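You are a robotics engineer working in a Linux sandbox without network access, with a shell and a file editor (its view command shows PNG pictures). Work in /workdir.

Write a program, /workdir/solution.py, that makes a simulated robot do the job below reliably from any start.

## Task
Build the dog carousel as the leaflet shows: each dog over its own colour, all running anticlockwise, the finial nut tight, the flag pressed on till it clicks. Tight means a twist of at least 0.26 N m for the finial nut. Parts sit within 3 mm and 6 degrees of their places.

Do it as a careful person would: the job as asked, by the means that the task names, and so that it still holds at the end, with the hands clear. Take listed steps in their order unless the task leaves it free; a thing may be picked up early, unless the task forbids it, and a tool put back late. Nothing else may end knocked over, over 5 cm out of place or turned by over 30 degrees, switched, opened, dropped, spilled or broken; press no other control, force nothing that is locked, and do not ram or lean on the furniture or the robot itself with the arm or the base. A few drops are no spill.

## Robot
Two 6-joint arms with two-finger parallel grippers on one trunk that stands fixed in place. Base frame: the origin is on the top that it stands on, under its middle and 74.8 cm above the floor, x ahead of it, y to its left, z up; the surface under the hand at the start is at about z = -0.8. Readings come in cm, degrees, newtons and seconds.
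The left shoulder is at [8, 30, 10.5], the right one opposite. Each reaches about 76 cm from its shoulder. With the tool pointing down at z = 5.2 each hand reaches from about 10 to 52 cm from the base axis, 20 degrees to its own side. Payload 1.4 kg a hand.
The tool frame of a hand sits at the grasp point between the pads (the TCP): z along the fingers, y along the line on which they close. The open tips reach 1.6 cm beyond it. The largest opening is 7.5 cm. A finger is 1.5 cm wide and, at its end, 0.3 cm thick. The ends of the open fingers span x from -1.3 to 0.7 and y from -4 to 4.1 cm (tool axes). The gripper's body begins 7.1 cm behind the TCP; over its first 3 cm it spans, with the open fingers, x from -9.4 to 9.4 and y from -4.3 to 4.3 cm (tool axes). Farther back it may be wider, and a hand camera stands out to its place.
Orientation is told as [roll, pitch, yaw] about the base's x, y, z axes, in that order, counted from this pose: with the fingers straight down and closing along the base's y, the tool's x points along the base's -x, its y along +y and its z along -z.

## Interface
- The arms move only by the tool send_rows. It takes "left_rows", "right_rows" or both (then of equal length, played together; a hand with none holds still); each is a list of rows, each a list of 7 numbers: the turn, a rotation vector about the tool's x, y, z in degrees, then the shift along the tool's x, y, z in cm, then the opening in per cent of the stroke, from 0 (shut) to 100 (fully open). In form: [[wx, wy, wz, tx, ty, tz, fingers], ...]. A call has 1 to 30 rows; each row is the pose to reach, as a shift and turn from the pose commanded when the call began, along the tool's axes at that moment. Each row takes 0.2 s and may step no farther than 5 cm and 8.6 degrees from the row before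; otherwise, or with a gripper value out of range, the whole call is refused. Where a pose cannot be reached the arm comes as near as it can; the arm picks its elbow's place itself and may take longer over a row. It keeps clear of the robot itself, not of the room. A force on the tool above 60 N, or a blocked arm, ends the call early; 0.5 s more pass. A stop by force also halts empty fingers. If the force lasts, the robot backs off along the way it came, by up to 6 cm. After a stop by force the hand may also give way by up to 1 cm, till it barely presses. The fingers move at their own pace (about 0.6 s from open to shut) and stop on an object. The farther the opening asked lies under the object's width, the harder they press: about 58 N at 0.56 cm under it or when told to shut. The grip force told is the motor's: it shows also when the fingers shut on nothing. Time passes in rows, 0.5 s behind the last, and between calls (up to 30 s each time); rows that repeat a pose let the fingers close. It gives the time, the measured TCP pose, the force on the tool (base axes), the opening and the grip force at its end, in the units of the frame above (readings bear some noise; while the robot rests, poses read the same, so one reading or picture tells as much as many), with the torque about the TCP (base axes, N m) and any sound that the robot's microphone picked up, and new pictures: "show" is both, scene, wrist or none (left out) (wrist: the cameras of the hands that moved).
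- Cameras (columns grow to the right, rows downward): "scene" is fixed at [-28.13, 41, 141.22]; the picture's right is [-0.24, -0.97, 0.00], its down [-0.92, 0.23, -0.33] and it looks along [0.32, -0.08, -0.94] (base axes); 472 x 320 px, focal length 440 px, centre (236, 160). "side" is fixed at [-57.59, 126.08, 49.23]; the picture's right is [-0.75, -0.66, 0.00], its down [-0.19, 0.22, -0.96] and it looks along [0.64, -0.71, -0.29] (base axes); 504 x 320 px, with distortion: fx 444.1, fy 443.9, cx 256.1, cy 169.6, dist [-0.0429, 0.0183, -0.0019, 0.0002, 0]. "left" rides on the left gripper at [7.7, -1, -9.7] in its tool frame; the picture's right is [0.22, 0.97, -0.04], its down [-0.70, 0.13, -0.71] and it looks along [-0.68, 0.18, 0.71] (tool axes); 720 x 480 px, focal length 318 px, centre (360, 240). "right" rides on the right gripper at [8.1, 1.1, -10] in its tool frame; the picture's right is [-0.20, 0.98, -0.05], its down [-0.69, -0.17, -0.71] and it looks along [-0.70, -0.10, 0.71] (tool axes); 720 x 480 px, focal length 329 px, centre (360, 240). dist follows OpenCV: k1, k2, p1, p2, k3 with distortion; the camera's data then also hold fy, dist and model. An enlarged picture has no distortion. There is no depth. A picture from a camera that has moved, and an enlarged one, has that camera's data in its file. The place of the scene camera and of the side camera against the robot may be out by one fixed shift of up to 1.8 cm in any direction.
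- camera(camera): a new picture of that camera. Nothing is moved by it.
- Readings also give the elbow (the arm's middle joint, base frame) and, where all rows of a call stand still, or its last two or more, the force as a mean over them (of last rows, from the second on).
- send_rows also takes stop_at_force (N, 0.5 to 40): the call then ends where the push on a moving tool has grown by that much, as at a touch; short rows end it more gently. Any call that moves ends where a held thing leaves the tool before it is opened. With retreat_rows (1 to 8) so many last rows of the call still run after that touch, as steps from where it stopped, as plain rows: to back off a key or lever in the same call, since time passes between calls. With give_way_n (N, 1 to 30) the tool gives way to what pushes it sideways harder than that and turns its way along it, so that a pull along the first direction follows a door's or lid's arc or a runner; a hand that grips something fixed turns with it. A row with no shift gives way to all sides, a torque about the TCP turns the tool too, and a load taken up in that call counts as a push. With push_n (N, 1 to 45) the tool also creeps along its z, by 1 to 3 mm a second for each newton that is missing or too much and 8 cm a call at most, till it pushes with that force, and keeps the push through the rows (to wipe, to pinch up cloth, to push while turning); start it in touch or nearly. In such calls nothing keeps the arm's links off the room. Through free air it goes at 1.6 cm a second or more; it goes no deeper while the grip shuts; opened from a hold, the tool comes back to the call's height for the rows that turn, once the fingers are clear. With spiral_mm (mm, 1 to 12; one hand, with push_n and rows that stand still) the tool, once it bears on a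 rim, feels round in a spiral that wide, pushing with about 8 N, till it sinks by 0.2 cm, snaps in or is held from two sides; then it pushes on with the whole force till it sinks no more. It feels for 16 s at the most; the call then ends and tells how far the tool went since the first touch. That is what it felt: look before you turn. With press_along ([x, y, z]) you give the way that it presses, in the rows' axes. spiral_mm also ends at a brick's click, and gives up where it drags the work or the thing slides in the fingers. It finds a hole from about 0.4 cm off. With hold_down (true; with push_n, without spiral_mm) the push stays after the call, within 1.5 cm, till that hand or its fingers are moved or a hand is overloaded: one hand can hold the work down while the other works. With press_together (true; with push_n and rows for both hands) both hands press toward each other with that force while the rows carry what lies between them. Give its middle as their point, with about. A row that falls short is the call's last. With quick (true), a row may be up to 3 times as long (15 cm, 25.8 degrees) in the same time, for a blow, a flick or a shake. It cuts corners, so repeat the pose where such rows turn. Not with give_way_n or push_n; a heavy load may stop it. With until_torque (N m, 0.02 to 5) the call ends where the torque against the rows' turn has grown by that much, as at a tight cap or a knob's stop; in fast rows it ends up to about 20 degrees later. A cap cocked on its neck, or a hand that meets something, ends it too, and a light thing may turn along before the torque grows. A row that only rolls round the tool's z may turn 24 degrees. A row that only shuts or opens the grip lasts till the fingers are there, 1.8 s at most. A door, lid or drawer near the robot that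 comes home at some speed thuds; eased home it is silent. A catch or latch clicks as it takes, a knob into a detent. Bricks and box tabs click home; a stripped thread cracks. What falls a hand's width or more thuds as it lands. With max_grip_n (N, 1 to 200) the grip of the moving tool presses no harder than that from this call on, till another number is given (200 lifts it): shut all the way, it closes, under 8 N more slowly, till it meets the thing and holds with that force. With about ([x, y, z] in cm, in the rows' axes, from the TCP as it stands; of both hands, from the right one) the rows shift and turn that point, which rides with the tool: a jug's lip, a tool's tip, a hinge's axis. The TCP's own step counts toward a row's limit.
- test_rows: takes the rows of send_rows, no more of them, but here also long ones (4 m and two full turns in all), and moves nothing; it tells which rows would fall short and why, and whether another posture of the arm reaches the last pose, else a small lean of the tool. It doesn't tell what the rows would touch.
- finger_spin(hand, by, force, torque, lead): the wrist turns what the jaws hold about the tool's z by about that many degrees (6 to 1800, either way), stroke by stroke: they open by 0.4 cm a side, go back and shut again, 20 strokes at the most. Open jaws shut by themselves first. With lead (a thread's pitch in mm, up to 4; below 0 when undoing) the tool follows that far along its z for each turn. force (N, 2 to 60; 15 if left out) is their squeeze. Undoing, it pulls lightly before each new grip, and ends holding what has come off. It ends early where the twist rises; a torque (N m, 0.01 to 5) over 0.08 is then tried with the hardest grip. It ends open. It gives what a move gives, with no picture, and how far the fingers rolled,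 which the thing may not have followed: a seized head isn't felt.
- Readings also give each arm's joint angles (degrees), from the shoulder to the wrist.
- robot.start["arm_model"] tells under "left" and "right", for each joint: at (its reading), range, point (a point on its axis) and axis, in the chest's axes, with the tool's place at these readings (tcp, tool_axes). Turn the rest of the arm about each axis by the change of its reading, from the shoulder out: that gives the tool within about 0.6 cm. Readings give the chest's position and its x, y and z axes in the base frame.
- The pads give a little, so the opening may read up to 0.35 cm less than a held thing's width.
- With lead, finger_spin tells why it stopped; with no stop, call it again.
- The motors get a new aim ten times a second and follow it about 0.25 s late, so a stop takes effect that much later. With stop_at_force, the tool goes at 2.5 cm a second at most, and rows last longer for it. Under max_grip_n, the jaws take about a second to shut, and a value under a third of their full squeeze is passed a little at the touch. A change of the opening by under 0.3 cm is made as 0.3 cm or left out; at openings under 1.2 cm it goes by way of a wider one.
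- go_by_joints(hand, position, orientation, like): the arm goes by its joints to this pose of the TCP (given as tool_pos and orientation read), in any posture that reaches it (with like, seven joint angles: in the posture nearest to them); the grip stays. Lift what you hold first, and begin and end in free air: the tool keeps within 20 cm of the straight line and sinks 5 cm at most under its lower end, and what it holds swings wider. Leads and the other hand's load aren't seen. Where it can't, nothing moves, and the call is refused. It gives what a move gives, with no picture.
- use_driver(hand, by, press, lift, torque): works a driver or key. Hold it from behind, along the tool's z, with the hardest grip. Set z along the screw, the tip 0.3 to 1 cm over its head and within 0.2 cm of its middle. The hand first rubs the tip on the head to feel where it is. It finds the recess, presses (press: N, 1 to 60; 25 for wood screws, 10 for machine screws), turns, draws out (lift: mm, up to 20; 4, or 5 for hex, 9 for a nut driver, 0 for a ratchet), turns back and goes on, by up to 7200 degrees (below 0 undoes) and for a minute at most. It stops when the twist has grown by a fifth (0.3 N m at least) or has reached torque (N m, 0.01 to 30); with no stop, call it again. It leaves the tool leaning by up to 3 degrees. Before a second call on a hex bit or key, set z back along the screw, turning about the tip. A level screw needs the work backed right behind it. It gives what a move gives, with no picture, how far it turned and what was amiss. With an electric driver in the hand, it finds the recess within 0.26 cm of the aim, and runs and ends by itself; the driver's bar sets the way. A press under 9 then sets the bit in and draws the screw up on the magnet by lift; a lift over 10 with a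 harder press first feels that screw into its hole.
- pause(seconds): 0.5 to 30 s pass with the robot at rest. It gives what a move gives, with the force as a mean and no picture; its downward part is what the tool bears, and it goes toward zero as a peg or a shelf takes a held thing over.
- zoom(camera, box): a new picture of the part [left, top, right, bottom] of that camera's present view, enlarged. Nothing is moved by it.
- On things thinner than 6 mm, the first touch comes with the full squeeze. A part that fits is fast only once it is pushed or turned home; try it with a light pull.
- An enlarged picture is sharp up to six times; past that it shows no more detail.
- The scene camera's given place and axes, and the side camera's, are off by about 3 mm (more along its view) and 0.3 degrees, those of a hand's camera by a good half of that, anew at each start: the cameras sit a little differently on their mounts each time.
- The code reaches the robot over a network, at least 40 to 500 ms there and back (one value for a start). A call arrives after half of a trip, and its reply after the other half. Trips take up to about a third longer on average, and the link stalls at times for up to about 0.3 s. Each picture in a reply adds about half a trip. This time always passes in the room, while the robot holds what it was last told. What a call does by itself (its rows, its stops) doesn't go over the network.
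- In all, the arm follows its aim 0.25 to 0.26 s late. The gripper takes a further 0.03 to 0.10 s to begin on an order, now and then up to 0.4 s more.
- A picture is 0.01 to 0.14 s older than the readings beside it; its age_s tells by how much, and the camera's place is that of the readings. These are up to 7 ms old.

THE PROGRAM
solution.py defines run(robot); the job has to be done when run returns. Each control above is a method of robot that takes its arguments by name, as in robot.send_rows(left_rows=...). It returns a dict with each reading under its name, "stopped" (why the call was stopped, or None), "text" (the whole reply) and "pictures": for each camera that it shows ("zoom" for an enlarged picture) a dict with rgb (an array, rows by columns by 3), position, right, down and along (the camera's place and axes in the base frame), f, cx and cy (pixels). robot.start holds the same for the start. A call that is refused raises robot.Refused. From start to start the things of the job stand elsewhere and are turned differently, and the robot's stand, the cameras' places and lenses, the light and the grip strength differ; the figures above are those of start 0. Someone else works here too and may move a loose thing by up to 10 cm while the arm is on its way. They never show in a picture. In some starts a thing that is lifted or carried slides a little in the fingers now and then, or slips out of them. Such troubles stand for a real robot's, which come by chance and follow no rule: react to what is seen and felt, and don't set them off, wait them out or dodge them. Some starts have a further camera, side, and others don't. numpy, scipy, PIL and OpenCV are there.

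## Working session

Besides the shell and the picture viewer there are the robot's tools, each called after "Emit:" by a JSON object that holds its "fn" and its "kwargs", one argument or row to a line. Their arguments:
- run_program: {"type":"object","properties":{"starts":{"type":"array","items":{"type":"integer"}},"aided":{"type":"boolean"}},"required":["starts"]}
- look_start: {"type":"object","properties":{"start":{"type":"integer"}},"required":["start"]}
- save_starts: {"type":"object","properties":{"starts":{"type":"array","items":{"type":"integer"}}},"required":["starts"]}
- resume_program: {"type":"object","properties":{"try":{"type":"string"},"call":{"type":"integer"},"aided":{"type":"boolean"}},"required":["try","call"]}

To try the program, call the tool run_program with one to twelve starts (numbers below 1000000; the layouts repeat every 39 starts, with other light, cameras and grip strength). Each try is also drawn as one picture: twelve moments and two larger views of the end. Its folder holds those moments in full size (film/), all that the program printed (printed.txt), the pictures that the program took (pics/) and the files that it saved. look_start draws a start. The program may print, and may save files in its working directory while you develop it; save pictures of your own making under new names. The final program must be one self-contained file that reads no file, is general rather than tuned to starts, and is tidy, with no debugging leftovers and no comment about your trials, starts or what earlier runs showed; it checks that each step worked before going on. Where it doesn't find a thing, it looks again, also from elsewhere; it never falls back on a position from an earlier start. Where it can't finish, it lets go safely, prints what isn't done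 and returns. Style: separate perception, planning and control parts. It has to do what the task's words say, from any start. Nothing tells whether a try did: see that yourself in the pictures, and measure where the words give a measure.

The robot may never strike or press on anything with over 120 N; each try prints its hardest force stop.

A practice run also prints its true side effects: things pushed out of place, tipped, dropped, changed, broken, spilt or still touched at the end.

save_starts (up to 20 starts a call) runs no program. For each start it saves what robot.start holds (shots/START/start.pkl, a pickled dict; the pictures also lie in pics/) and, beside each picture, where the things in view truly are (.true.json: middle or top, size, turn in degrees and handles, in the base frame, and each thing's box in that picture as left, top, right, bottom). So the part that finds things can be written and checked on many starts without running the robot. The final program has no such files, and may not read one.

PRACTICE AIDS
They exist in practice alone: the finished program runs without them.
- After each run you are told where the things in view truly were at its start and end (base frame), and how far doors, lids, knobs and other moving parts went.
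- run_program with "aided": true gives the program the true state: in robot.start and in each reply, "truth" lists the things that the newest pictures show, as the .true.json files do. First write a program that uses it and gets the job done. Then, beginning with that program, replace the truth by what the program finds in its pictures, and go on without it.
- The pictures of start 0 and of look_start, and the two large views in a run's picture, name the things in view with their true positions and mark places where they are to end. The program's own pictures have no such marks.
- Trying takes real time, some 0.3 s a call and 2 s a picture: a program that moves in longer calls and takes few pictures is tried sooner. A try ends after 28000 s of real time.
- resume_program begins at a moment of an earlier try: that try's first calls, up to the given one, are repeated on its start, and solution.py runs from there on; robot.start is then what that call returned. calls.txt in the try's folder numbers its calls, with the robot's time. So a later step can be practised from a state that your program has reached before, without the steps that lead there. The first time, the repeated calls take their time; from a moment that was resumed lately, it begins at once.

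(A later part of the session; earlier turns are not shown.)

```bash
cd /workdir && cat src/f_plan.py src/g_views.py
```

```text
# ======================================================================================
# Planning: how to take a part and where to bring it
# ======================================================================================

PAD = np.array([-0.2, 0.0, 1.1])
FINGER_TIPS = np.array([[0.45, 0, FINGER_END], [-0.75, 0, FINGER_END]])
PINCHES = {  # axis of the part along which the fingers close, the point between them, width, cost
    "foot": [(1, (0, 0, 0.5), 2 * FOOT_RADIUS, 0)],
    "column": [(1, (0, 0, z), 2 * COLUMN_RADIUS, cost) for z, cost in ((5.5, 0), (7.8, 0.5))],
    "pole": [(1, (0, 0, z), 2 * POLE_RADIUS, cost) for z, cost in ((8.2, 0), (10.2, 0.4))],
    "ceiling": [(1, (0, 0, CEILING_TOP + 0.85), 2 * KNOB_RADIUS, 0)],
    "roof": [(1, (0, 0, HUB_BOTTOM + 0.7), 2 * HUB_RADIUS, 0)],
    "nut": [(1, (0, 0, 0.8), 2 * NUT_RADIUS, 0)],
    "flag": [(1, (0, 0, 0.95), 2 * CAP_RADIUS, 0)],
    **dict.fromkeys(DOGS, [(1, (0, 0, 1.3), 2 * DOG_HALF, 0), (1, (0.9, 0, 1.3), 2 * DOG_HALF, 0.5),
                           (1, (-0.9, 0, 1.3), 2 * DOG_HALF, 0.5), (0, (-0.08, 0, 1.1), 3.4, 2.0),
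                           (0, (0.17, 0, 2.2), 4.88, 2.5)]),
}
ASTRIDE = [(1, (0, 0, CAP_HEIGHT + 1.1), 0.62, 0)]  # the fingers at both sides of the flag's staff, over its cap
OPEN_BY, LOOSEN_BY = 1.7, 0.9
APPROACH, LIFT, HOVER = 4.0, 3.5, 1.8
FIRST_TURN = 75.0
DOG_ENDS = [(-1.4, 1.45), (1.85, 2.5)]  # x and z of the places on rump and head where a fingertip may push
STAND_OFF, SHOVE = 0.5, 5.0
LEANINGS = np.array([pose(rotation=turn(lean * heading(side)) @ turn(yaw * UP) @ POINTING_DOWN)
                     for lean in (8, 20, 35, 50, 65) for side in range(0, 360, 30) for yaw in range(0, 360, 30)])


@dataclass
class Move:
    """An arm takes a part at tool, has it at hold in the tool, and lets it go at a height of drop over target.

    With a push, the fingers stay shut and go on from tool by that much.
    """
    arm: object
    tool: np.ndarray
    hold: np.ndarray
    width: float
    cost: float = 0.0
    target: np.ndarray = None
    drop: float = 0.0
    final: bool = True
    push: np.ndarray = None


def cheapest(moves):
    return min(moves, key=lambda move: move.cost, default=None)


def likenesses(kind, frame):
    """The poses that stand for the same place of a part."""
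    if kind in DOGS:
        return [frame]
    if abs(frame[2, 2]) > 0.95:
        return [frame @ spin(angle) for angle in range(0, 360, 15)]
    return [frame @ spin(bearing(frame[2, :2]))]


def grips(kind, frame, scale, pinches):
    """The ways to hold a part: the tool poses that take it so, the width between the fingers, and a cost."""
    floor = place(frame, outline_points(kind) * scale)[:, 2].min()
    frames = np.array(likenesses(kind, frame))
    rolls = (0, -12, 12) if len(frames) == 1 and kind not in DOGS + ("pole",) else (0,)
    for (axis, point, width, cost), roll in itertools.product(pinches, rolls):
        closing, point = (frames[0] @ spin(roll))[:3, axis], place(frames[0], np.array(point) * scale)
        if abs(closing[2]) > 0.35:
            continue
        lowest = max(floor + 0.12 + abs(closing[2]) * (width + OPEN_BY + 0.5) / 2, point[2] - 0.6)
        for y, lean in itertools.product([closing, -closing][:1 + (len(frames) == 1)], np.arange(-32, 50, 6)):
            x = unit(np.cross(UP, y))
            tool = pose(point, turn(-lean * y) @ np.stack([x, y, np.cross(x, y)], 1)) @ pose(-PAD)
            tool = shifted(tool, UP * max(lowest - place(tool, FINGER_TIPS)[:, 2].min(), 0))
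            dislike = (0.03 * abs(lean - 4) if kind == "pole" else 0.012 * abs(lean - 12)) + 0.06 * max(lean - 30, 0)
            yield frames @ inverse(frames[0]) @ tool, width * scale, cost + dislike + 0.15 * abs(roll)


def backed(tool, distance):
    """Tool poses drawn back, mostly along their own axis."""
    return shifted(tool @ pose([0, 0, -0.7 * distance]), 0.35 * distance * UP)


def clockwise(tool, axis, angles):
    """Tool poses turned by each of the angles about the vertical through a point."""
    return [turned_about(tool, axis, -angle * UP) for angle in angles]


def strain(kinematics, tools, force=0.0):
    """How awkward tool poses are for an arm that presses down with a force; infinite where it cannot take them."""
    joints, margin = kinematics.solve(tools)
    if force:
        margin = np.minimum(margin, kinematics.margin(joints + kinematics.lead(joints, PAD, -force * UP)))
    elbow, tilt = joints[:, 2], np.abs(joints[:, 4] - 90)
    cost = (0.1 * np.maximum(8 - margin, 0) + 0.03 * np.maximum(tilt - 25, 0) + 0.004 * np.abs(joints[:, 5])
            + 0.04 * np.maximum(50 - elbow, 0) + 0.04 * np.maximum(elbow - 135, 0))
    return np.where((margin > 2.5) & (tilt < 62) & (elbow > 28) & (elbow < 158), cost, np.inf)


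def cramp(clearance, least=0.25):
    return np.where(clearance > least, 2.0 * np.maximum(1.3 - clearance, 0) ** 2, np.inf)


def aversion(part, arm, tools):
    """The cost of tool poses for being like those in which the arm has failed with the part."""
    times = sum(np.exp(-((tools - failed) ** 2 * [4, 4, 4, 0.02]).sum((1, 2))) for other, failed in part.failures if other is arm)
    return np.where(times < 2.8, 1.5 * times, np.inf)


class Planner:
    def __init__(self, world, arms):
        self.world, self.arms = world, arms

    def stands(self):
        """The robot's own fixed parts, and a fence on its right, where the cameras show too little."""
        bases = [pose(arm.kinematics.base * [1, 1, 0] + self.world.table * UP) for arm in self.arms]
        middle = shifted(blend(*bases, 0.5), [-6, 0, 0])
        return ([Block.post(middle, 6.5, 0, 4), Block(shifted(middle, [-16, 0, 0]), [19, 5, 100]),
                 Block(pose([30, -70, 0]), [60, 20, 90])]
                + [Block(base, [5.9, 11.6, 2.4]) for base in bases] + [Block.post(base, 6.0, 0, 11) for base in bases])

    def space(self, arm, width, without=None, load=None, more=(), below=0.0):
        roots = [Block.post(pose(other.kinematics.base), 5.5 + ARM_GAP, 0, 20) for other in self.arms if other is not arm]
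        blocks = self.stands() + roots + self.world.blocks(without) + list(more)
        return Space(arm.body, blocks, self.world.table - below, min(width, STROKE), load)

    def nearest(self, frame):
        """The arms, the one nearer to a place first."""
        return sorted(self.arms, key=lambda arm: norm(frame[:3, 3] - arm.kinematics.base))

    def next_part(self):
        """The part that is due. Of the poles the handiest goes first, into the farthest socket."""
        world = self.world
        part = next((part for part in world.parts if not part.done), None)
        if part is None or part.kind != "pole" or not world.deck.known():
            return part
        poles = [pole for pole in world.all("pole") if not pole.done]
        part = next((pole for pole in poles if pole.parent is not world.rack or not pole.known()), None) or min(
            poles, key=lambda pole: min((move.cost for move in self.takings(pole, pole.where())), default=np.inf))
        if part.parent is not world.deck:
            base = self.nearest(world.deck.where())[0].kinematics.base
            part.socket = max(set(range(len(DOGS))) - {pole.socket for pole in world.built("pole")},
                              key=lambda socket: norm(world.seat(Part("pole", socket=socket))[:3, 3] - base))
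        return part

    def takings(self, part, frame, swing=0.0, force=0.0):
        """For each arm and grip the best way to take the part from a pose, the cheapest first.

        With swing and force the part is then to be turned clockwise and pressed down.
        """
        world, moves = self.world, []
        own = blocks_of(part.kind, frame, world.scale)
        pinches = ASTRIDE if force and part.kind == "flag" else PINCHES[part.kind]
        for (tools, width, dislike), arm in itertools.product(grips(part.kind, frame, world.scale, pinches), self.arms):
            stages = [tools, backed(tools, APPROACH), shifted(tools, LIFT * UP)]
            work = clockwise(tools, frame[:3, 3], np.linspace(0, swing, int(swing / 30) + 1) if force else [])
            cost = np.max([strain(arm.kinematics, stage) for stage in stages]
                          + [strain(arm.kinematics, stage, force) for stage in work], 0)
            able, wide = np.flatnonzero(np.isfinite(cost)), min(width + OPEN_BY, STROKE)
            able = able[Space(arm.body, own, world.table, wide).tool_clearance(tools[able], 0.1) > 0.03]
            able = able[Space(arm.body, own, -np.inf, width).tool_clearance(tools[able], 0.1) > -0.2]
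            if not len(able):
                continue
            space = self.space(arm, wide, part, below=1.0)
            room = np.min([space.tool_clearance(stage[able], 1.3) for stage in stages + work + [backed(tools, 2)]], 0)
            mess = Space(arm.body, world.clutter, -np.inf, wide).tool_clearance(tools[able], 1.0)
            cost = cost[able] + cramp(room) + 1.5 * (1 - mess) + dislike + aversion(part, arm, tools[able])
            if np.isfinite(cost.min()):
                tool = tools[able[cost.argmin()]]
                moves.append(Move(arm, tool, inverse(tool) @ frame, width, float(cost.min())))
        return sorted(moves, key=lambda move: move.cost)

    def turning(self, part, swings, force):
        """The move that takes a seated part so as to press it down and turn it far, and the swing of that turn."""
        ways = [(move, swing) for swing in swings for move in self.takings(part, part.where(), swing, force)]
        return min(ways, key=lambda way: way[0].cost - way[1] / 50, default=(None, 0))

    def seating(self, part, move):
        """The move completed by the best way down to the part's seat, or None."""
        arm, seat, stroke = move.arm, self.world.seat(part), self.world.stroke(part.kind)
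        heights = np.linspace(stroke + HOVER, 0, int((stroke + HOVER) / 0.7) + 2)
        targets = np.array(likenesses(part.kind, seat))
        tools = targets @ inverse(move.hold)
        cost = np.maximum(*(strain(arm.kinematics, shifted(tools, h * UP)) for h in (max(heights[0], 4.0), stroke / 2)))
        cost += aversion(part, arm, tools)
        if part.kind == "nut":
            cost += strain(arm.kinematics, *clockwise(tools, seat[:3, 3], [FIRST_TURN]))
        ignored = part
        if part.kind == "flag":
            ignored, = self.world.built("nut")
            nut = Space(arm.body, blocks_of("nut", ignored.where(), self.world.scale), -np.inf, move.width)
            cost[nut.tool_clearance(shifted(tools, 0.5 * bool(part.holder()) * UP), 0.2) < 0.1] = np.inf
        best, space = None, self.space(arm, move.width + LOOSEN_BY, ignored)
        for k in np.argsort(cost)[:8]:
            if cost[k] + move.cost >= (best.cost if best else np.inf):
                break
            room = np.minimum.accumulate(space.tool_clearance([shifted(tools[k], h * UP) for h in heights], 1.3))
            total = move.cost + cost[k] + cramp(room, 0.3) + (0.35 if part.kind in DOGS else 0.12) * heights
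            total[heights > max(stroke - 2.5, 0)] = np.inf
            if total.min() < (best.cost if best else np.inf):
                best = replace(move, cost=total.min(), target=targets[k], drop=heights[total.argmin()], final=True)
        return best

    def direct(self, part, takings):
        best = None
        for taking in takings:
            if best and taking.cost > best.cost - 0.1 * best.drop:
                break
            move = self.seating(part, taking)
            if move and (best is None or move.cost < best.cost):
                best = move
        return best

    def laying(self, part, move, frame):
        """The move completed by setting the part down on the table, or None."""
        targets = likenesses(part.kind, frame)
        if part.kind in DOGS and abs(move.hold[1, 0]) > 0.7:
            targets = [shifted(frame @ pose(rotation=turn([tilt, 0, 0])), 0.025 * abs(tilt) * UP)
                       for tilt in (0, -8, 8, -15, 15)]
        elif part.kind not in DOGS and len(targets) == 1:
            targets = [targets[0] @ spin(side - bearing(move.hold[1])) for side in (90, -90)]
        tips = place(inverse(move.hold), FINGER_TIPS)
        targets = np.array([shifted(t, max(self.world.table + 0.1 - place(t, tips)[:, 2].min(), 0) * UP) for t in targets])
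        tools = targets @ inverse(move.hold)
        space = self.space(move.arm, move.width + LOOSEN_BY, part, more=self.world.clutter, below=0.3)
        stages = [tools, shifted(tools, (LIFT + 1) * UP)]
        cost = np.max([strain(move.arm.kinematics, t) + cramp(space.tool_clearance(t, 1.3)) for t in stages], 0)
        fall = targets[:, 2, 3] - frame[2, 3]
        cost += np.where(fall < (1.2 if part.holder() else 0.4), 2 * fall, np.inf)
        if np.isfinite(cost.min()):
            return replace(move, cost=move.cost + cost.min(), target=targets[cost.argmin()], drop=0.0, final=False)
        return None

    def free_spots(self, part, count):
        """Separate places for the part among the kit's other parts, the handiest first."""
        world = self.world
        low, high = world.area.min(0), world.area.max(0)
        spots = np.array([[x, y, world.table + 0.7] for x in np.arange(low[0], high[0], 1.5)
                          for y in np.arange(low[1], high[1], 1.5)
                          if cv2.pointPolygonTest(world.area, (float(x), float(y)), False) > 0])
        room = np.min([block.distance(spots) for block in self.stands() + world.blocks(part) + world.clutter], 0)
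        room -= np.linalg.norm(outline_points(part.kind)[:, :2], axis=1).max() * world.scale
        reach = np.linalg.norm(spots - self.nearest(world.deck.where())[0].kinematics.base, axis=1)
        cost = (0.05 * np.linalg.norm(spots - part.where()[:3, 3], axis=1) + 0.2 * np.maximum(np.abs(reach - 32) - 7, 0)
                - 0.5 * np.minimum(room, 4.5) + np.where(room > 0.8, 0, np.inf))
        while count and np.isfinite(cost.min()):
            spot, count = spots[cost.argmin()], count - 1
            cost[np.linalg.norm(spots - spot, axis=1) < 5] = np.inf
            yield pose([*spot[:2], world.table])

    def relay(self, part, takings):
        """A move that sets the part down so that it can be taken to its seat, else stands it up, else puts it back."""
        back = replace(takings[0], target=takings[0].tool @ takings[0].hold, final=False)
        best, least, tried = back if part.holder() else None, np.inf, 0
        yaw, ways = bearing(self.world.seat(part)[:3, 0]), rests(part.kind)
        present = int(np.argmax([rest[2, :3] @ part.where()[2, :3] for rest in ways]))
        frames = [spin(yaw + angle) @ scaled(ways[k], self.world.scale) for k in sorted({0, present})
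                  for angle in ([0] if is_round(part.kind, ways[k]) else [0, 60, -60, 120, -120, 180])]
        for spot in self.free_spots(part, 10):
            for frame in spot @ frames:
                move = next(filter(None, (self.laying(part, taking, frame) for taking in takings)), None)
                if move:
                    onward = self.direct(part, self.takings(part, frame))
                    cost = move.cost + (onward.cost if onward else 50)
                    best, least = (move, cost) if cost < least else (best, least)
                    tried += 4 if onward else 1
                    if tried >= 12:
                        return best
        return best

    def pushings(self, part, point, push):
        """For each arm the best way to set the shut fingertips before a point of a part and to push it on."""
        tips = np.vstack([FINGER_TIPS + [0, y, 0] for y in (-0.28, 0.28)]) @ LEANINGS[:, :3, :3].transpose(0, 2, 1)
        tools = LEANINGS.copy()
        tools[:, :3, 3] = point - STAND_OFF * unit(push) - tips[np.arange(len(tips)), (tips @ push).argmax(1)]
        before = [backed(tools, far) for far in (0, 2, APPROACH)]
        stages = before + [shifted(tools, STAND_OFF * unit(push) + share * push) for share in (0.5, 1)]
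        for arm in self.arms:
            cost = np.max([strain(arm.kinematics, stage) for stage in stages], 0) + aversion(part, arm, tools)
            own = Space(arm.body, blocks_of(part.kind, part.where(), self.world.scale), self.world.table - 0.25, 0.0)
            able, space = np.flatnonzero(np.isfinite(cost)), self.space(arm, 0.0, part, below=1.0)
            for stage in before:
                able = able[own.tool_clearance(stage[able], STAND_OFF) > STAND_OFF - 0.12]
            cost = cost[able] + cramp(np.min([space.tool_clearance(stage[able], 1.3) for stage in stages], 0))
            if np.isfinite(cost).any():
                tool = tools[able[cost.argmin()]]
                yield Move(arm, tool, inverse(tool) @ part.where(), 0.0, float(cost.min()), push=push)

    def straightening(self, dog):
        """The push on rump or head that turns a mounted dog towards its right heading, or None."""
        frame, skew, moves = dog.where(), np.radians(np.clip(self.world.skew(dog), -25, 25)), []
        for x, z in DOG_ENDS:
            point = place(frame, np.array([x, np.sign(x * skew) * DOG_HALF, z]) * self.world.scale)
            moves += self.pushings(dog, point, -x * skew * frame[:3, 1])
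        return cheapest(moves)

    def shoving(self, part):
        """The push that brings a loose part to where it can be taken, or None."""
        world, frame, moves = self.world, part.where(), []
        edge = place(frame, outline_points(part.kind) * world.scale)
        middle = np.append(place(frame, np.array(PINCHES[part.kind][0][1]) * world.scale)[:2], edge[:, 2].min() + 0.4)
        for way in map(heading, range(0, 360, 30)):
            track = edge + np.linspace(0, SHOVE, 6)[:, None, None] * way
            room = np.min([block.distance(track).min(1) for block in self.stands() + world.blocks(part) + world.clutter], 0)
            if room.min() >= min(room[0] - 0.05, 1.0):
                behind = (middle - edge[np.abs((edge - middle) @ np.cross(UP, way)) < 1.0]) @ way
                onward = cheapest(self.takings(part, shifted(frame, SHOVE * way)))
                moves += [replace(move, cost=move.cost + (onward.cost if onward else 20) - min(room[-1], 3.0))
                          for move in self.pushings(part, middle - behind.max() * way, SHOVE * way)]
        return cheapest(moves)

    def move(self, part, takings=None):
        """The next move of a part towards its seat, or None."""
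        takings = takings or self.takings(part, part.where())
        if takings:
            return self.direct(part, takings) or self.relay(part, takings)
        return None if part.parent else self.shoving(part)


# ======================================================================================
# Planning: from where to look
# ======================================================================================

FOLDED, STRETCHED = (-25, 85, 70, 90, 0), (20, 38, 80, 90, 0)
PARKINGS = {"left": [(112, FOLDED), (80, STRETCHED), (20, FOLDED), (-60, STRETCHED), (-20, STRETCHED), (-60, FOLDED)],
            "right": [(0, FOLDED), (35, FOLDED), (0, STRETCHED), (55, STRETCHED)]}


def parkings(arm):
    """Postures high over anything that may stand on the table."""
    return np.array([[arm.kinematics.sense * swing, *shape] for swing, shape in PARKINGS[arm.name]])


def postures(arm, point, count=12000):
    """Random joint angles with which the arm's camera sees a point past its fingers, and the camera's poses."""
    swing = arm.kinematics.sense * bearing(point - arm.kinematics.base)
    joints = np.random.default_rng(0).uniform([swing - 55, -45, 35, -20, 35, -108], [swing + 55, 65, 145, 85, 145, 108],
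                                              (count, 6))
    joints = joints[arm.kinematics.margin(joints) > 3]
    cameras = arm.kinematics.chain(joints)[0] @ arm.lens
    seen = in_view(arm, cameras, point[None], 0.75, 1.0)[:, 0] & (cameras[:, 2, 3] > point[2])
    return joints[seen], cameras[seen]


def in_view(arm, cameras, points, share=0.95, margin=0.2):
    """For poses of a hand camera and for points: whether they are in the picture and clear of the fingers."""
    hand = arm.spheres()[:-22]
    hand = np.column_stack([place(inverse(arm.where() @ arm.lens), hand[:, :3]), hand[:, 3] + margin])
    grid = np.insert(np.mgrid[-1:1:61j, -1:1:61j].reshape(2, -1).T * arm.field, 2, 1, axis=1)
    free = ~screened(np.zeros(3), 100 * grid, hand).reshape(61, 61)
    local = (points - cameras[:, None, :3, 3]) @ cameras[:, :3, :3]
    flat = local[..., :2] / np.maximum(local[..., 2:], 1e-3) / arm.field
    cells = np.round(30 * (np.clip(flat, -1, 1) + 1)).astype(int)
    return (np.abs(flat) < share).all(-1) & free[cells[..., 0], cells[..., 1]]


def tour_postures(arm, space, world, count=120):
    """Safe postures from which an arm sees much of the kit from near by."""
    marks = np.vstack([place(part.where(), outline_points(part.kind)[::12] * world.scale)
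                       for part in world.things() if part.kind not in ("pole", "rack")])
    targets = [part.where()[:3, 3] + 2 * UP for part in world.all("deck", "roof", "ceiling", "rack") if part.known()]
    joints, cameras = (np.concatenate(x) for x in zip(*(postures(arm, target, 5000) for target in targets)))
    far = np.linalg.norm(marks - cameras[:, None, :3, 3], axis=-1)
    worth = (in_view(arm, cameras, marks) / np.maximum(far, 25.0) ** 2).sum(1)
    best = np.argsort(-worth)[:8 * count]
    return joints[best[space.clearance(joints[best], 6.0) > 5.5][:count]]


def watch_posture(arm, space, blocks, screen, point, marks, shunned):
    """The posture, and its cost, from which an arm best sees the marks, and the point across the shunned views."""
    joints, cameras = postures(arm, point, 20000)
    joints, cameras = np.vstack([arm.joints, joints]), np.concatenate([[arm.where() @ arm.lens], cameras])
    eyes = cameras[:, :3, 3]
    way, shown = unit(eyes - point), in_view(arm, cameras, marks)
    others = unit(np.reshape(shunned, (-1, 3)) - point)
    travel = np.abs(joints - arm.joints).max(1)
    cost = (np.abs(np.linalg.norm(eyes - point, axis=1) - 28) / 20 + np.abs(eyes[:, 2] - space.floor - 19) / 12
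            + (2 * (way @ unit(others * [1, 1, 0]).T) ** 2 + 3 * (way @ others.T > 0.9)).sum(1)
            + 8 * (1 - shown.mean(1)) + travel / 300 + 0.4 * (travel > 0))
    best, barred = (None, np.inf), []
    for batch in np.array_split(np.argsort(cost), len(cost) // 200 + 1):
        if cost[batch[0]] > best[1] - 1.5:
            break
        batch = batch[space.clearance(joints[batch]) > 2.5]
        if len(batch):
            lines = point + way[batch, None] * np.arange(2.0, 22.0, 0.7)[:, None]
            open_by = np.min([block.distance(lines).min(1) for block in blocks], 0, initial=0.8)
            hidden = [screened(eyes[k], marks, np.vstack([screen, arm.body.root(joints[k])])).mean() for k in batch]
            total = cost[batch] + 1.2 * np.minimum(0.8 - open_by, 2.0) + 6 * np.array(hidden)
            for own, posture in zip(np.sort(total), joints[batch[total.argsort()]]):
                if own < best[1] and all(abs(posture[0] - swing) > 20 for swing in barred):
                    if space.path(arm.joints, posture, 1.0, 100):
                        best = posture, own
                    else:
                        barred.append(posture[0])
    return best
```

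```bash
cd /workdir && cat src/m_arm.py src/n_mover.py src/o_scout.py
```

```text
# ======================================================================================
# Control: one arm
# ======================================================================================

class Trouble(Exception):
    """A step did not work out; it may be tried afresh."""


class Arm:
    """Moves one soft arm. Each joint trails its aim by its play, which is made up for here."""

    PLAY = np.array([0.16, 0.53, 0.5, 0.5, 0.45, 0.36])
    HELD_UP = 6.0  # a joint that trails by more than this is not free
    WRIST_FRICTION = 0.08  # N m in the reading of a twist about the vertical

    def __init__(self, robot, name):
        self.robot, self.name = robot, name
        self.nominal, self.kinematics = (Kinematics(robot.start["arm_model"][name]) for _ in range(2))
        self._read(robot.start)
        self._restart(self.reading)
        self.opening, self.clicked = 100.0, False
        camera = robot.start["pictures"][name]
        self.lens = inverse(self.reading) @ Picture.told(camera)
        self.field = np.array([camera["cx"], camera["cy"]]) / camera["f"]
        self.body = Body(self.kinematics, self.lens[:3, 3])

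    def where(self):
        """The tool's true pose, as far as the arm is calibrated."""
        return self.kinematics.forward(self.joints)

    def eye(self):
        return place(self.where(), self.lens[:3, 3])

    def spheres(self, margin=0.0):
        return self.body.balls(self.joints, self.width, margin)

    def screen(self, margin=0.2):
        """Spheres for all of the arm that may stand in a camera's way."""
        return np.vstack([self.spheres(), self.body.root(self.joints)]) + [0, 0, 0, margin]

    def follow(self, waypoints, pace=3.5, touching=False, **options):
        """Moves through joint waypoints, by at most pace (cm) a row. Tells why it was stopped, if so."""
        aims, begin = [], self.joints
        at = self.goal if touching else self.joints
        for joints in self._paced([at, *waypoints], pace):
            step = np.where(np.abs(joints - at) > 0.05, joints - at, 0.0)
            self.lag = self.lag + np.where(step, 0.7, 0.3) * (np.sign(step) * self.PLAY - self.lag)
            self.wander = self.wander * math.exp(-np.abs(step).max() / 2)
            at = at + step
            aims.append(at + self.lag + self.sag + self.wander)
        self.goal = at
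        stopped = self.send(self._tools(aims), **options)
        if not stopped and not touching:
            trail, went = aims[-1] - self.joints - self.sag, self.joints - begin
            if np.abs(trail + self.sag).max() > self.HELD_UP:
                self._let_up()
                return "held up"
            self.lag = np.where(went * np.sign(self.lag) > 0.12, np.sign(self.lag) * self.PLAY,
                                np.clip(trail - self.wander, -self.PLAY, self.PLAY))
            self.sag, self.wander = self.sag + 0.2 * (trail - self.lag), 0.8 * (trail - self.lag)
            self.goal = self.joints
        return stopped

    def line(self, tool, pace=1.0, touching=False, **options):
        """Moves the tool straight to a pose."""
        start = self.kinematics.forward(self.goal)
        distance, angle = gap(start, tool)
        count = int(max(distance, angle / 3)) + 1
        joints, margin = self.kinematics.solve([blend(start, tool, (k + 1) / count) for k in range(count)])
        if margin.min() < -0.9:
            raise Trouble(f"the {self.name} arm is at the end of its reach")
        return self.follow(joints, pace, touching, **options)

    def settle(self, tool, tolerance=0.06, point=(0, 0, 0), pace=1.0, tries=6):
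        """Moves straight to a pose and corrects until a point that rides on the tool is there."""
        for _ in range(tries):
            if self.line(tool, pace):
                raise Trouble(f"the {self.name} arm was stopped")
            if norm(place(self.where(), point) - place(tool, point)) < tolerance:
                break

    def lower(self, tool, step=0.12, give=0.5):
        """Creeps down to a pose, till it is there or held up. Tells by how much it stays short."""
        sag, wander, free = self.sag, self.wander, self._pressing()
        softness = max(1.0, self._below(self.nominal.lead(self.joints, PAD, -UP)[0]) / 0.3)
        step, give = step * softness, give * softness
        for _ in range(int(3 * (self.where()[2, 3] - tool[2, 3]) / step) + 8):
            left = self.where()[2, 3] - tool[2, 3]
            if left < 0.05 or self._pressing() - free > give or self.line(shifted(tool, max(left - step, 0) * UP), 0.5):
                break
        short = self.where()[2, 3] - tool[2, 3]
        if self._pressing() - free > 0.25:
            self.sag, self.wander = sag, 0 * wander
            self.follow([self.joints])
        return short

    def _pressing(self):
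        """How far the aim lies below the tool, beyond the joints' play."""
        return self._below(self.sag + self.wander)

    def _below(self, lead):
        return self.reading[2, 3] - self.nominal.forward(self.joints + lead)[2, 3]

    def press(self, tools, forces, ways=-UP, **options):
        """Leads the tool through poses, one a row, while its pads press with the given forces."""
        joints = self.kinematics.solve(tools)[0]
        lag = np.clip(np.diff(joints, axis=0, prepend=[self.goal]) / 0.1, -1, 1) * self.PLAY
        aims = joints + self.sag + lag + self.kinematics.lead(joints, PAD, np.reshape(forces, (-1, 1)) * ways)
        self.goal = joints[-1]
        return self.send(self._tools(aims), **options)

    def ease(self, force):
        """Takes back the force with which the tool presses down."""
        forces = np.linspace(force, 0, int(force / 5) + 2)[1:]
        self.press([self.where()] * len(forces), forces)

    def twist(self):
        """The torque with which the held thing resists a clockwise turn."""
        return self.torque[2] - self.WRIST_FRICTION

    def open(self, width):
        opening = float(np.clip(100 * width / STROKE, 0, 100))
        if abs(opening - self.opening) > 1:
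            self.opening = opening
            self.send([self.aim] * 2)

    def shut(self, force):
        self.opening, self.clicked = 0.0, False
        self.send([self.aim] * 4, max_grip_n=force)

    def holds(self, width):
        return -0.5 < self.width - width < 0.3

    def send(self, aims, **options):
        """Sends commanded poses as rows. Tells why the arm fell short of them, or None."""
        steps = [self.aim]
        for aim in aims:
            distance, angle = gap(steps[-1], aim)
            count, last = int(max(distance / 4.9, angle / 8.4)) + 1, steps[-1]
            steps += [blend(last, aim, (k + 1) / count) for k in range(count)]
        for first in range(1, len(steps), 30):
            moves = inverse(self.aim) @ np.array(steps[first:first + 30])
            rows = [[*turn_vector(m[:3, :3]).tolist(), *m[:3, 3].tolist(), self.opening] for m in moves]
            try:
                reply = self.robot.send_rows(**{self.name + "_rows": rows}, **options)
            except self.robot.Refused as refusal:
                raise Trouble(f"the {self.name} arm refused a move: {refusal}") from refusal
            self.clicked |= bool(re.search(r"heard.*(click|snap)", reply["text"]))
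            self.aim = steps[first + len(rows) - 1]
            self._read(reply)
            if reply["stopped"]:
                self._restart(self.reading)
                return reply["stopped"]
            if "out of reach" in reply["text"]:
                self._let_up()
                return "out of reach"
        return None

    def _let_up(self):
        """Makes the present pose the commanded one."""
        place_now = {key: self.reply[f"{self.name}_{reading}"] for key, reading in
                     (("position", "tool_pos"), ("orientation", "orientation"), ("like", "joint angles"))}
        with contextlib.suppress(self.robot.Refused):
            reply, self.aim = self.robot.go_by_joints(hand=self.name, **place_now), self.reading
            self._read(reply)
        self._restart(self.aim)

    def _tools(self, aims):
        return self.nominal.chain(np.clip(aims, *(self.nominal.limits + [0.3, -0.3]).T))[0]

    def _paced(self, waypoints, pace):
        """One set of joint angles for each row, slower towards both ends."""
        dense = np.vstack([np.linspace(a, b, int(np.abs(b - a).max() / 2) + 2) for a, b in zip(waypoints, waypoints[1:])])
        tools = self.nominal.chain(dense)[0]
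        shift, swing = (np.sqrt((np.diff(part, axis=0) ** 2).sum((1, 2))) for part in (tools[:, :3, 3:], tools[:, :3, :3]))
        run = np.concatenate([[0], np.cumsum(np.maximum(shift, 20 * swing) + 1e-9)])
        marks = [0.0]
        while marks[-1] < run[-1]:
            marks.append(marks[-1] + min(pace, 0.8 + marks[-1], 0.4 + 0.45 * (run[-1] - marks[-1])))
        return np.stack([np.interp(marks[1:], run, column) for column in dense.T], 1)

    def _read(self, reply):
        rotation = Rotation.from_euler("xyz", reply[self.name + "_orientation"], degrees=True).as_matrix()
        self.reading = pose(reply[self.name + "_tool_pos"], rotation @ POINTING_DOWN)
        self.joints = self.nominal.joints(self.reading)
        self.width, self.reply = float(reply[self.name + "_width"]), reply
        self.force, self.torque = (np.array(reply[self.name + key], float) for key in ("_force", "_torque"))

    def _restart(self, aim):
        self.aim, self.goal = aim, self.joints
        self.lag, self.sag, self.wander = np.zeros((3, 6))


# ======================================================================================
# Control: both arms on their ways
# ======================================================================================

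SLIM = 1.5  # opening of an idle hand


class Mover:
    """Brings the arms from place to place, clear of the work and of each other."""

    def __init__(self, world, planner, arms):
        self.world, self.planner, self.arms = world, planner, arms

    def other(self, arm):
        return self.arms[arm is self.arms[0]]

    def space(self, arm, beside=None):
        """The arm's free space, with the other arm as it stands or in the given postures."""
        other, held = self.other(arm), self.world.on(arm)
        load = spheres_of(held[0].kind, held[0].frame, self.world.scale) if held else None
        more = [block for joints in ([other.joints] if beside is None else beside)
                for block in other.body.blocks(joints)]
        return self.planner.space(arm, arm.width, load=load, more=more + self.world.clutter)

    def rise(self, arm):
        """Takes a hand straight up and folds the arm."""
        tool, route = arm.where(), []
        across = unit(np.cross(tool[:3, 3] - arm.kinematics.base, UP))
        for height in np.arange(2.0, 31.0 - tool[2, 3], 2.0):
            joints, margin = arm.kinematics.solve([shifted(turned_about(tool, tool[:3, 3], lean * across), height * UP)
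                                                   for lean in range(0, 80, 2)])
            route.append(joints[(margin > 2).argmax()])
        self.go(arm, route + [np.append(arm.joints[0], FOLDED)])

    def go(self, arm, route):
        stopped = arm.follow(route)
        if stopped:
            raise Trouble(f"the {arm.name} arm was stopped: {stopped}")

    def park(self, arm, drawback=lambda joints: 0):
        """Takes an arm to that free parking posture which has the least drawback."""
        space = self.space(arm)
        self.travel(arm, min(parkings(arm), key=lambda joints: (-space.clearance(joints, 1.0)[0], drawback(joints))), False)

    def make_room(self, arm, postures, anyway=False):
        """Parks the other arm if it is in the way of these postures."""
        other = self.other(arm)

        def hindrance(joints):
            return 2 - Space(arm.body, other.body.blocks(joints), -np.inf, arm.width).gaps(postures, 2.0)[:, 2:].min()

        if anyway or hindrance(other.joints):
            self.park(other, hindrance)

    def travel(self, arm, joints, may_park=True, wanted=2.0):
        if np.abs(joints - arm.joints).max() < 0.05:
            return
        direct = np.linspace(arm.joints, joints, 12)[2:]
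        if may_park:
            self.make_room(arm, direct)
        if arm.kinematics.margin(joints) < 0 or self.space(arm).clearance(joints)[0] < -ARM_GAP / 2:
            raise Trouble(f"the {arm.name} arm cannot go there")
        route = self.space(arm).path(arm.joints, joints, wanted, 150)
        if route is None and may_park:
            self.make_room(arm, direct, True)
        route = route or self.space(arm).path(arm.joints, joints, 1.0)
        if route is None:
            raise Trouble(f"the {arm.name} arm has no free way")
        self.go(arm, route[1:])

    def withdraw(self, arm):
        """Takes a hand straight up, or an empty one back from under something, until it is clear of the work."""
        space, ways = self.space(arm, []), []
        for way in [UP] if self.world.on(arm) else [UP, -arm.where()[:3, 2]]:
            tools = [shifted(arm.where(), far * way) for far in np.arange(0, 22, 0.5)]
            room = space.tool_clearance(tools, 1.5)
            ways.append((room[:room.argmax() + 1].min() + 0.1 * room.max(), tools[room.argmax()]))
        arm.line(max(ways, key=lambda way: way[0])[1])

    def viewpoint(self, arm, point, marks, shunned, beside=None):
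        if not self.world.on(arm):
            arm.open(SLIM)
        blocks = self.planner.stands() + self.world.blocks()
        return watch_posture(arm, self.space(arm, beside), blocks, self.other(arm).screen(), point, marks, shunned)

    def take_up(self, arm, joints):
        """Brings an arm into a posture from which to look. Gives the arm, or None if it cannot get there."""
        try:
            if joints is not None:
                self.travel(arm, joints, False)
                return arm
        except Trouble:
            pass
        return None

    def watcher(self, arm, point, marks, postures, shunned=()):
        """Brings the other arm's camera to bear on a point at which this arm works. Gives that arm, or None."""
        other = self.other(arm)
        return self.take_up(other, self.viewpoint(other, point, marks, [arm.eye(), *shunned], postures)[0])

    def look(self, marks, shunned=()):
        """Brings a hand camera to bear on some points, not from where it has been. Gives that arm, or None."""
        point = np.append(marks[:, :2].mean(0), marks[:, 2].max())
        arm, idle = self.planner.nearest(pose(point))
        self.park(idle)
        joints, cost = self.viewpoint(arm, point, marks, shunned)
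        if cost > 3 + len(shunned):
            self.park(arm)
            other_joints, other_cost = self.viewpoint(idle, point, marks, shunned)
            if other_cost < cost:
                arm, joints = idle, other_joints
        return self.take_up(arm, joints)


# ======================================================================================
# Control: looking round
# ======================================================================================

class Scout:
    """Moves the cameras so as to learn, and to keep track of, where everything is."""

    def __init__(self, world, eyes, mover):
        self.world, self.eyes, self.mover, self.arms = world, eyes, mover, mover.arms
        self.eyes_on = collections.defaultdict(list)  # for each part, the places from which it has been looked at
        self.random = np.random.default_rng(0)

    def survey(self):
        """Finds the kit, and calibrates both arms against it."""
        for arm in self.arms:
            self.mover.rise(arm)
            arm.open(SLIM)
        if not any(self.eyes.lay_out(*list(self.overviews())[-1]) for _ in range(2)):
            raise Trouble("the deck is not in sight")
        for arm, scale_spread in zip(self.mover.planner.nearest(self.world.deck.where()), (0.007, 0)):
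            self.calibrate(arm, scale_spread)
            if not self.undisturbed():
                self.eyes.find(self.eyes.search(*list(self.overviews())[-1]))
            if not self.world.deck.known():
                raise Trouble("the deck has gone out of sight")
        self.eyes.review()

    def overviews(self):
        """Ever fuller pictures from the scene camera: each time the arms move off what they have hidden so far."""
        eye, view = self.eyes.overhead[:3, 3], None
        spots = np.insert(np.mgrid[9:56:2.0, -38:76:2.0].reshape(2, -1).T, 2, self.world.table, axis=1)
        for _ in range(3):
            for arm in self.arms:
                self.mover.park(arm, lambda joints: screened(eye, spots, arm.body.balls(joints, arm.width, ARM_BLUR)).sum())
            view = self.eyes.scene(view)
            yield view
            spots = spots[screened(eye, spots, np.vstack([arm.spheres(ARM_BLUR) for arm in self.arms]))]
            if len(spots) < 3:
                break

    def calibrate(self, arm, scale_spread):
        """Looks at the kit from those postures that tell the most about the arm."""
        calibration = Calibration(arm, self.world.deck.where()[:3, 3], scale_spread)
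        options = list(tour_postures(arm, self.mover.space(arm), self.world))
        slopes, looks = [calibration.expected(joints)[1] for joints in options], 0
        for _ in range(min(20, len(options))):
            gains = [np.linalg.slogdet(calibration.doubt(slope))[1] - np.abs(joints - arm.joints).max() / 400
                     for joints, slope in zip(options, slopes)]
            best = int(np.argmax(gains)) if looks else 0
            del slopes[best]
            with contextlib.suppress(Trouble):
                self.mover.travel(arm, options.pop(best), wanted=5.0)
                looks += self.eyes.calibrate(calibration)
            if looks >= 11:
                break
        if looks < 3:
            raise Trouble(f"the {arm.name} hand's camera does not make out the kit")
        self.eyes.adopt(calibration)
        self.mover.park(arm)

    def views(self, part, count):
        """Near pictures of a part, and of what it sits on, from new sides."""
        eyes, marks = self.eyes_on[part.parent or part], self.world.outline(part)
        for _ in range(count):
            arm = self.mover.look(marks, eyes[-2:])
            if arm:
                eyes.append(arm.eye())
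                around = self.world.outline(part, part.parent or part)
                yield self.eyes.hand(arm, np.vstack([around + 2 * heading(a) for a in range(0, 360, 90)]))

    def undisturbed(self):
        """Whether the big things on the table still stand where they stood."""
        big = [part for part in self.world.all("deck", "rack", "column", "ceiling", "roof")
               if part.parent is None and part.known()]
        return self.eyes.check(self.eyes.glance(big), big)

    def confirm(self):
        """Looks closely at all that is in doubt. Tells whether it was what it seemed."""
        doubtful = [part for part in self.world.things() if not part.sure]
        for part in filter(Part.known, doubtful):
            if part.parent:
                part.sure = self.seated(part)
            elif pictures := list(self.views(part, 2)):
                self.eyes.identify(part, pictures)
            if part.known() and not part.sure:
                part.lose()
        return all(part.sure for part in doubtful)

    def seated(self, part):
        """Whether a part is seen from any side on its pin or in its hole, at any height."""
        seat, stroke = part.where(), self.world.stroke(part.kind)
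        others = [shifted(seat, height * UP) for height in np.arange(0.8, stroke + 0.4, 0.8)]
        others += [seat @ spin(angle) for angle in range(20, 360, 20) if part.kind in DOGS + ("flag",)]
        for picture in self.views(part, 3):
            if self.eyes.locate(part, [picture]) is not None:
                return True
            if not part.known() or self.eyes.inspect(part, [picture], others):
                return part.known()
        return False

    def audit(self, dogs):
        """Measures from all sides how the mounted dogs are turned."""
        if not self.world.deck.known():
            self.seek(self.world.deck)
        pictures = [picture for dog in dogs for picture in self.views(dog, 1)]
        if not pictures:
            raise Trouble("the carousel cannot be looked at")
        self.eyes.orient(dogs, pictures)
        if self.eyes.locate(self.world.deck, pictures[-2:], 0.6) is None:
            raise Trouble("the carousel is not where it was")
        pictures = [picture for picture in pictures if self.eyes.register(picture, ARM_ERROR / 3)]
        for dog in dogs:
            near = sorted(pictures, key=lambda picture: unit(picture.frame[:3, 3] - dog.where()[:3, 3]) @ dog.where()[:3, 1])
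            if near and not self.eyes.inspect(dog, near[:3], [dog.where() @ spin(angle) for angle in (-14, 14)]):
                self.eyes.inspect(dog, near[:3], [dog.where() @ spin(angle) for angle in range(30, 340, 20)])

    def seek(self, part):
        """Looks for whatever is missing, in ever new pictures until this part and the deck are found."""
        world = self.world
        for search in self._searches(part):
            for _ in range(3):
                self.eyes.find(search)
                if self.confirm():
                    break
            if part.known() and world.deck.known():
                return
        missing = world.deck if not world.deck.known() else part.parent or part
        missing.mistaken = []
        raise Trouble(f"the {missing.name} is not to be found")

    def _searches(self, part):
        world, eyes = self.world, self.eyes
        for picture, hidden in self.overviews():
            things = [(thing, picture.project(thing.where()[:3, 3])[0]) for thing in world.on(None) if thing.known()]
            eyes.check(picture, [thing for thing, (x, y) in things
                                 if picture.shows(np.array([x, y])) and not hidden[int(y), int(x)]])
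            yield eyes.search(picture, hidden)
        low, high = world.area.min(0) - self.random.uniform(0, 14, 2), world.area.max(0) + 15
        spots = list(np.mgrid[low[0]:high[0]:20, low[1]:high[1]:20].reshape(2, -1).T)
        first = world.area.mean(0) if part.last is None else part.last[:2, 3]
        for spot in sorted([first] + spots, key=lambda spot: norm(spot - first)):
            marks = np.append(spot, world.table + 1) + [12 * heading(a) for a in range(0, 360, 30)]
            arm = self.mover.look(marks, self.eyes_on[part][-1:])
            if arm:
                self.eyes_on[part].append(arm.eye())
                picture = eyes.hand(arm, marks)
                picture.rest([])
                yield eyes.search(picture)
```

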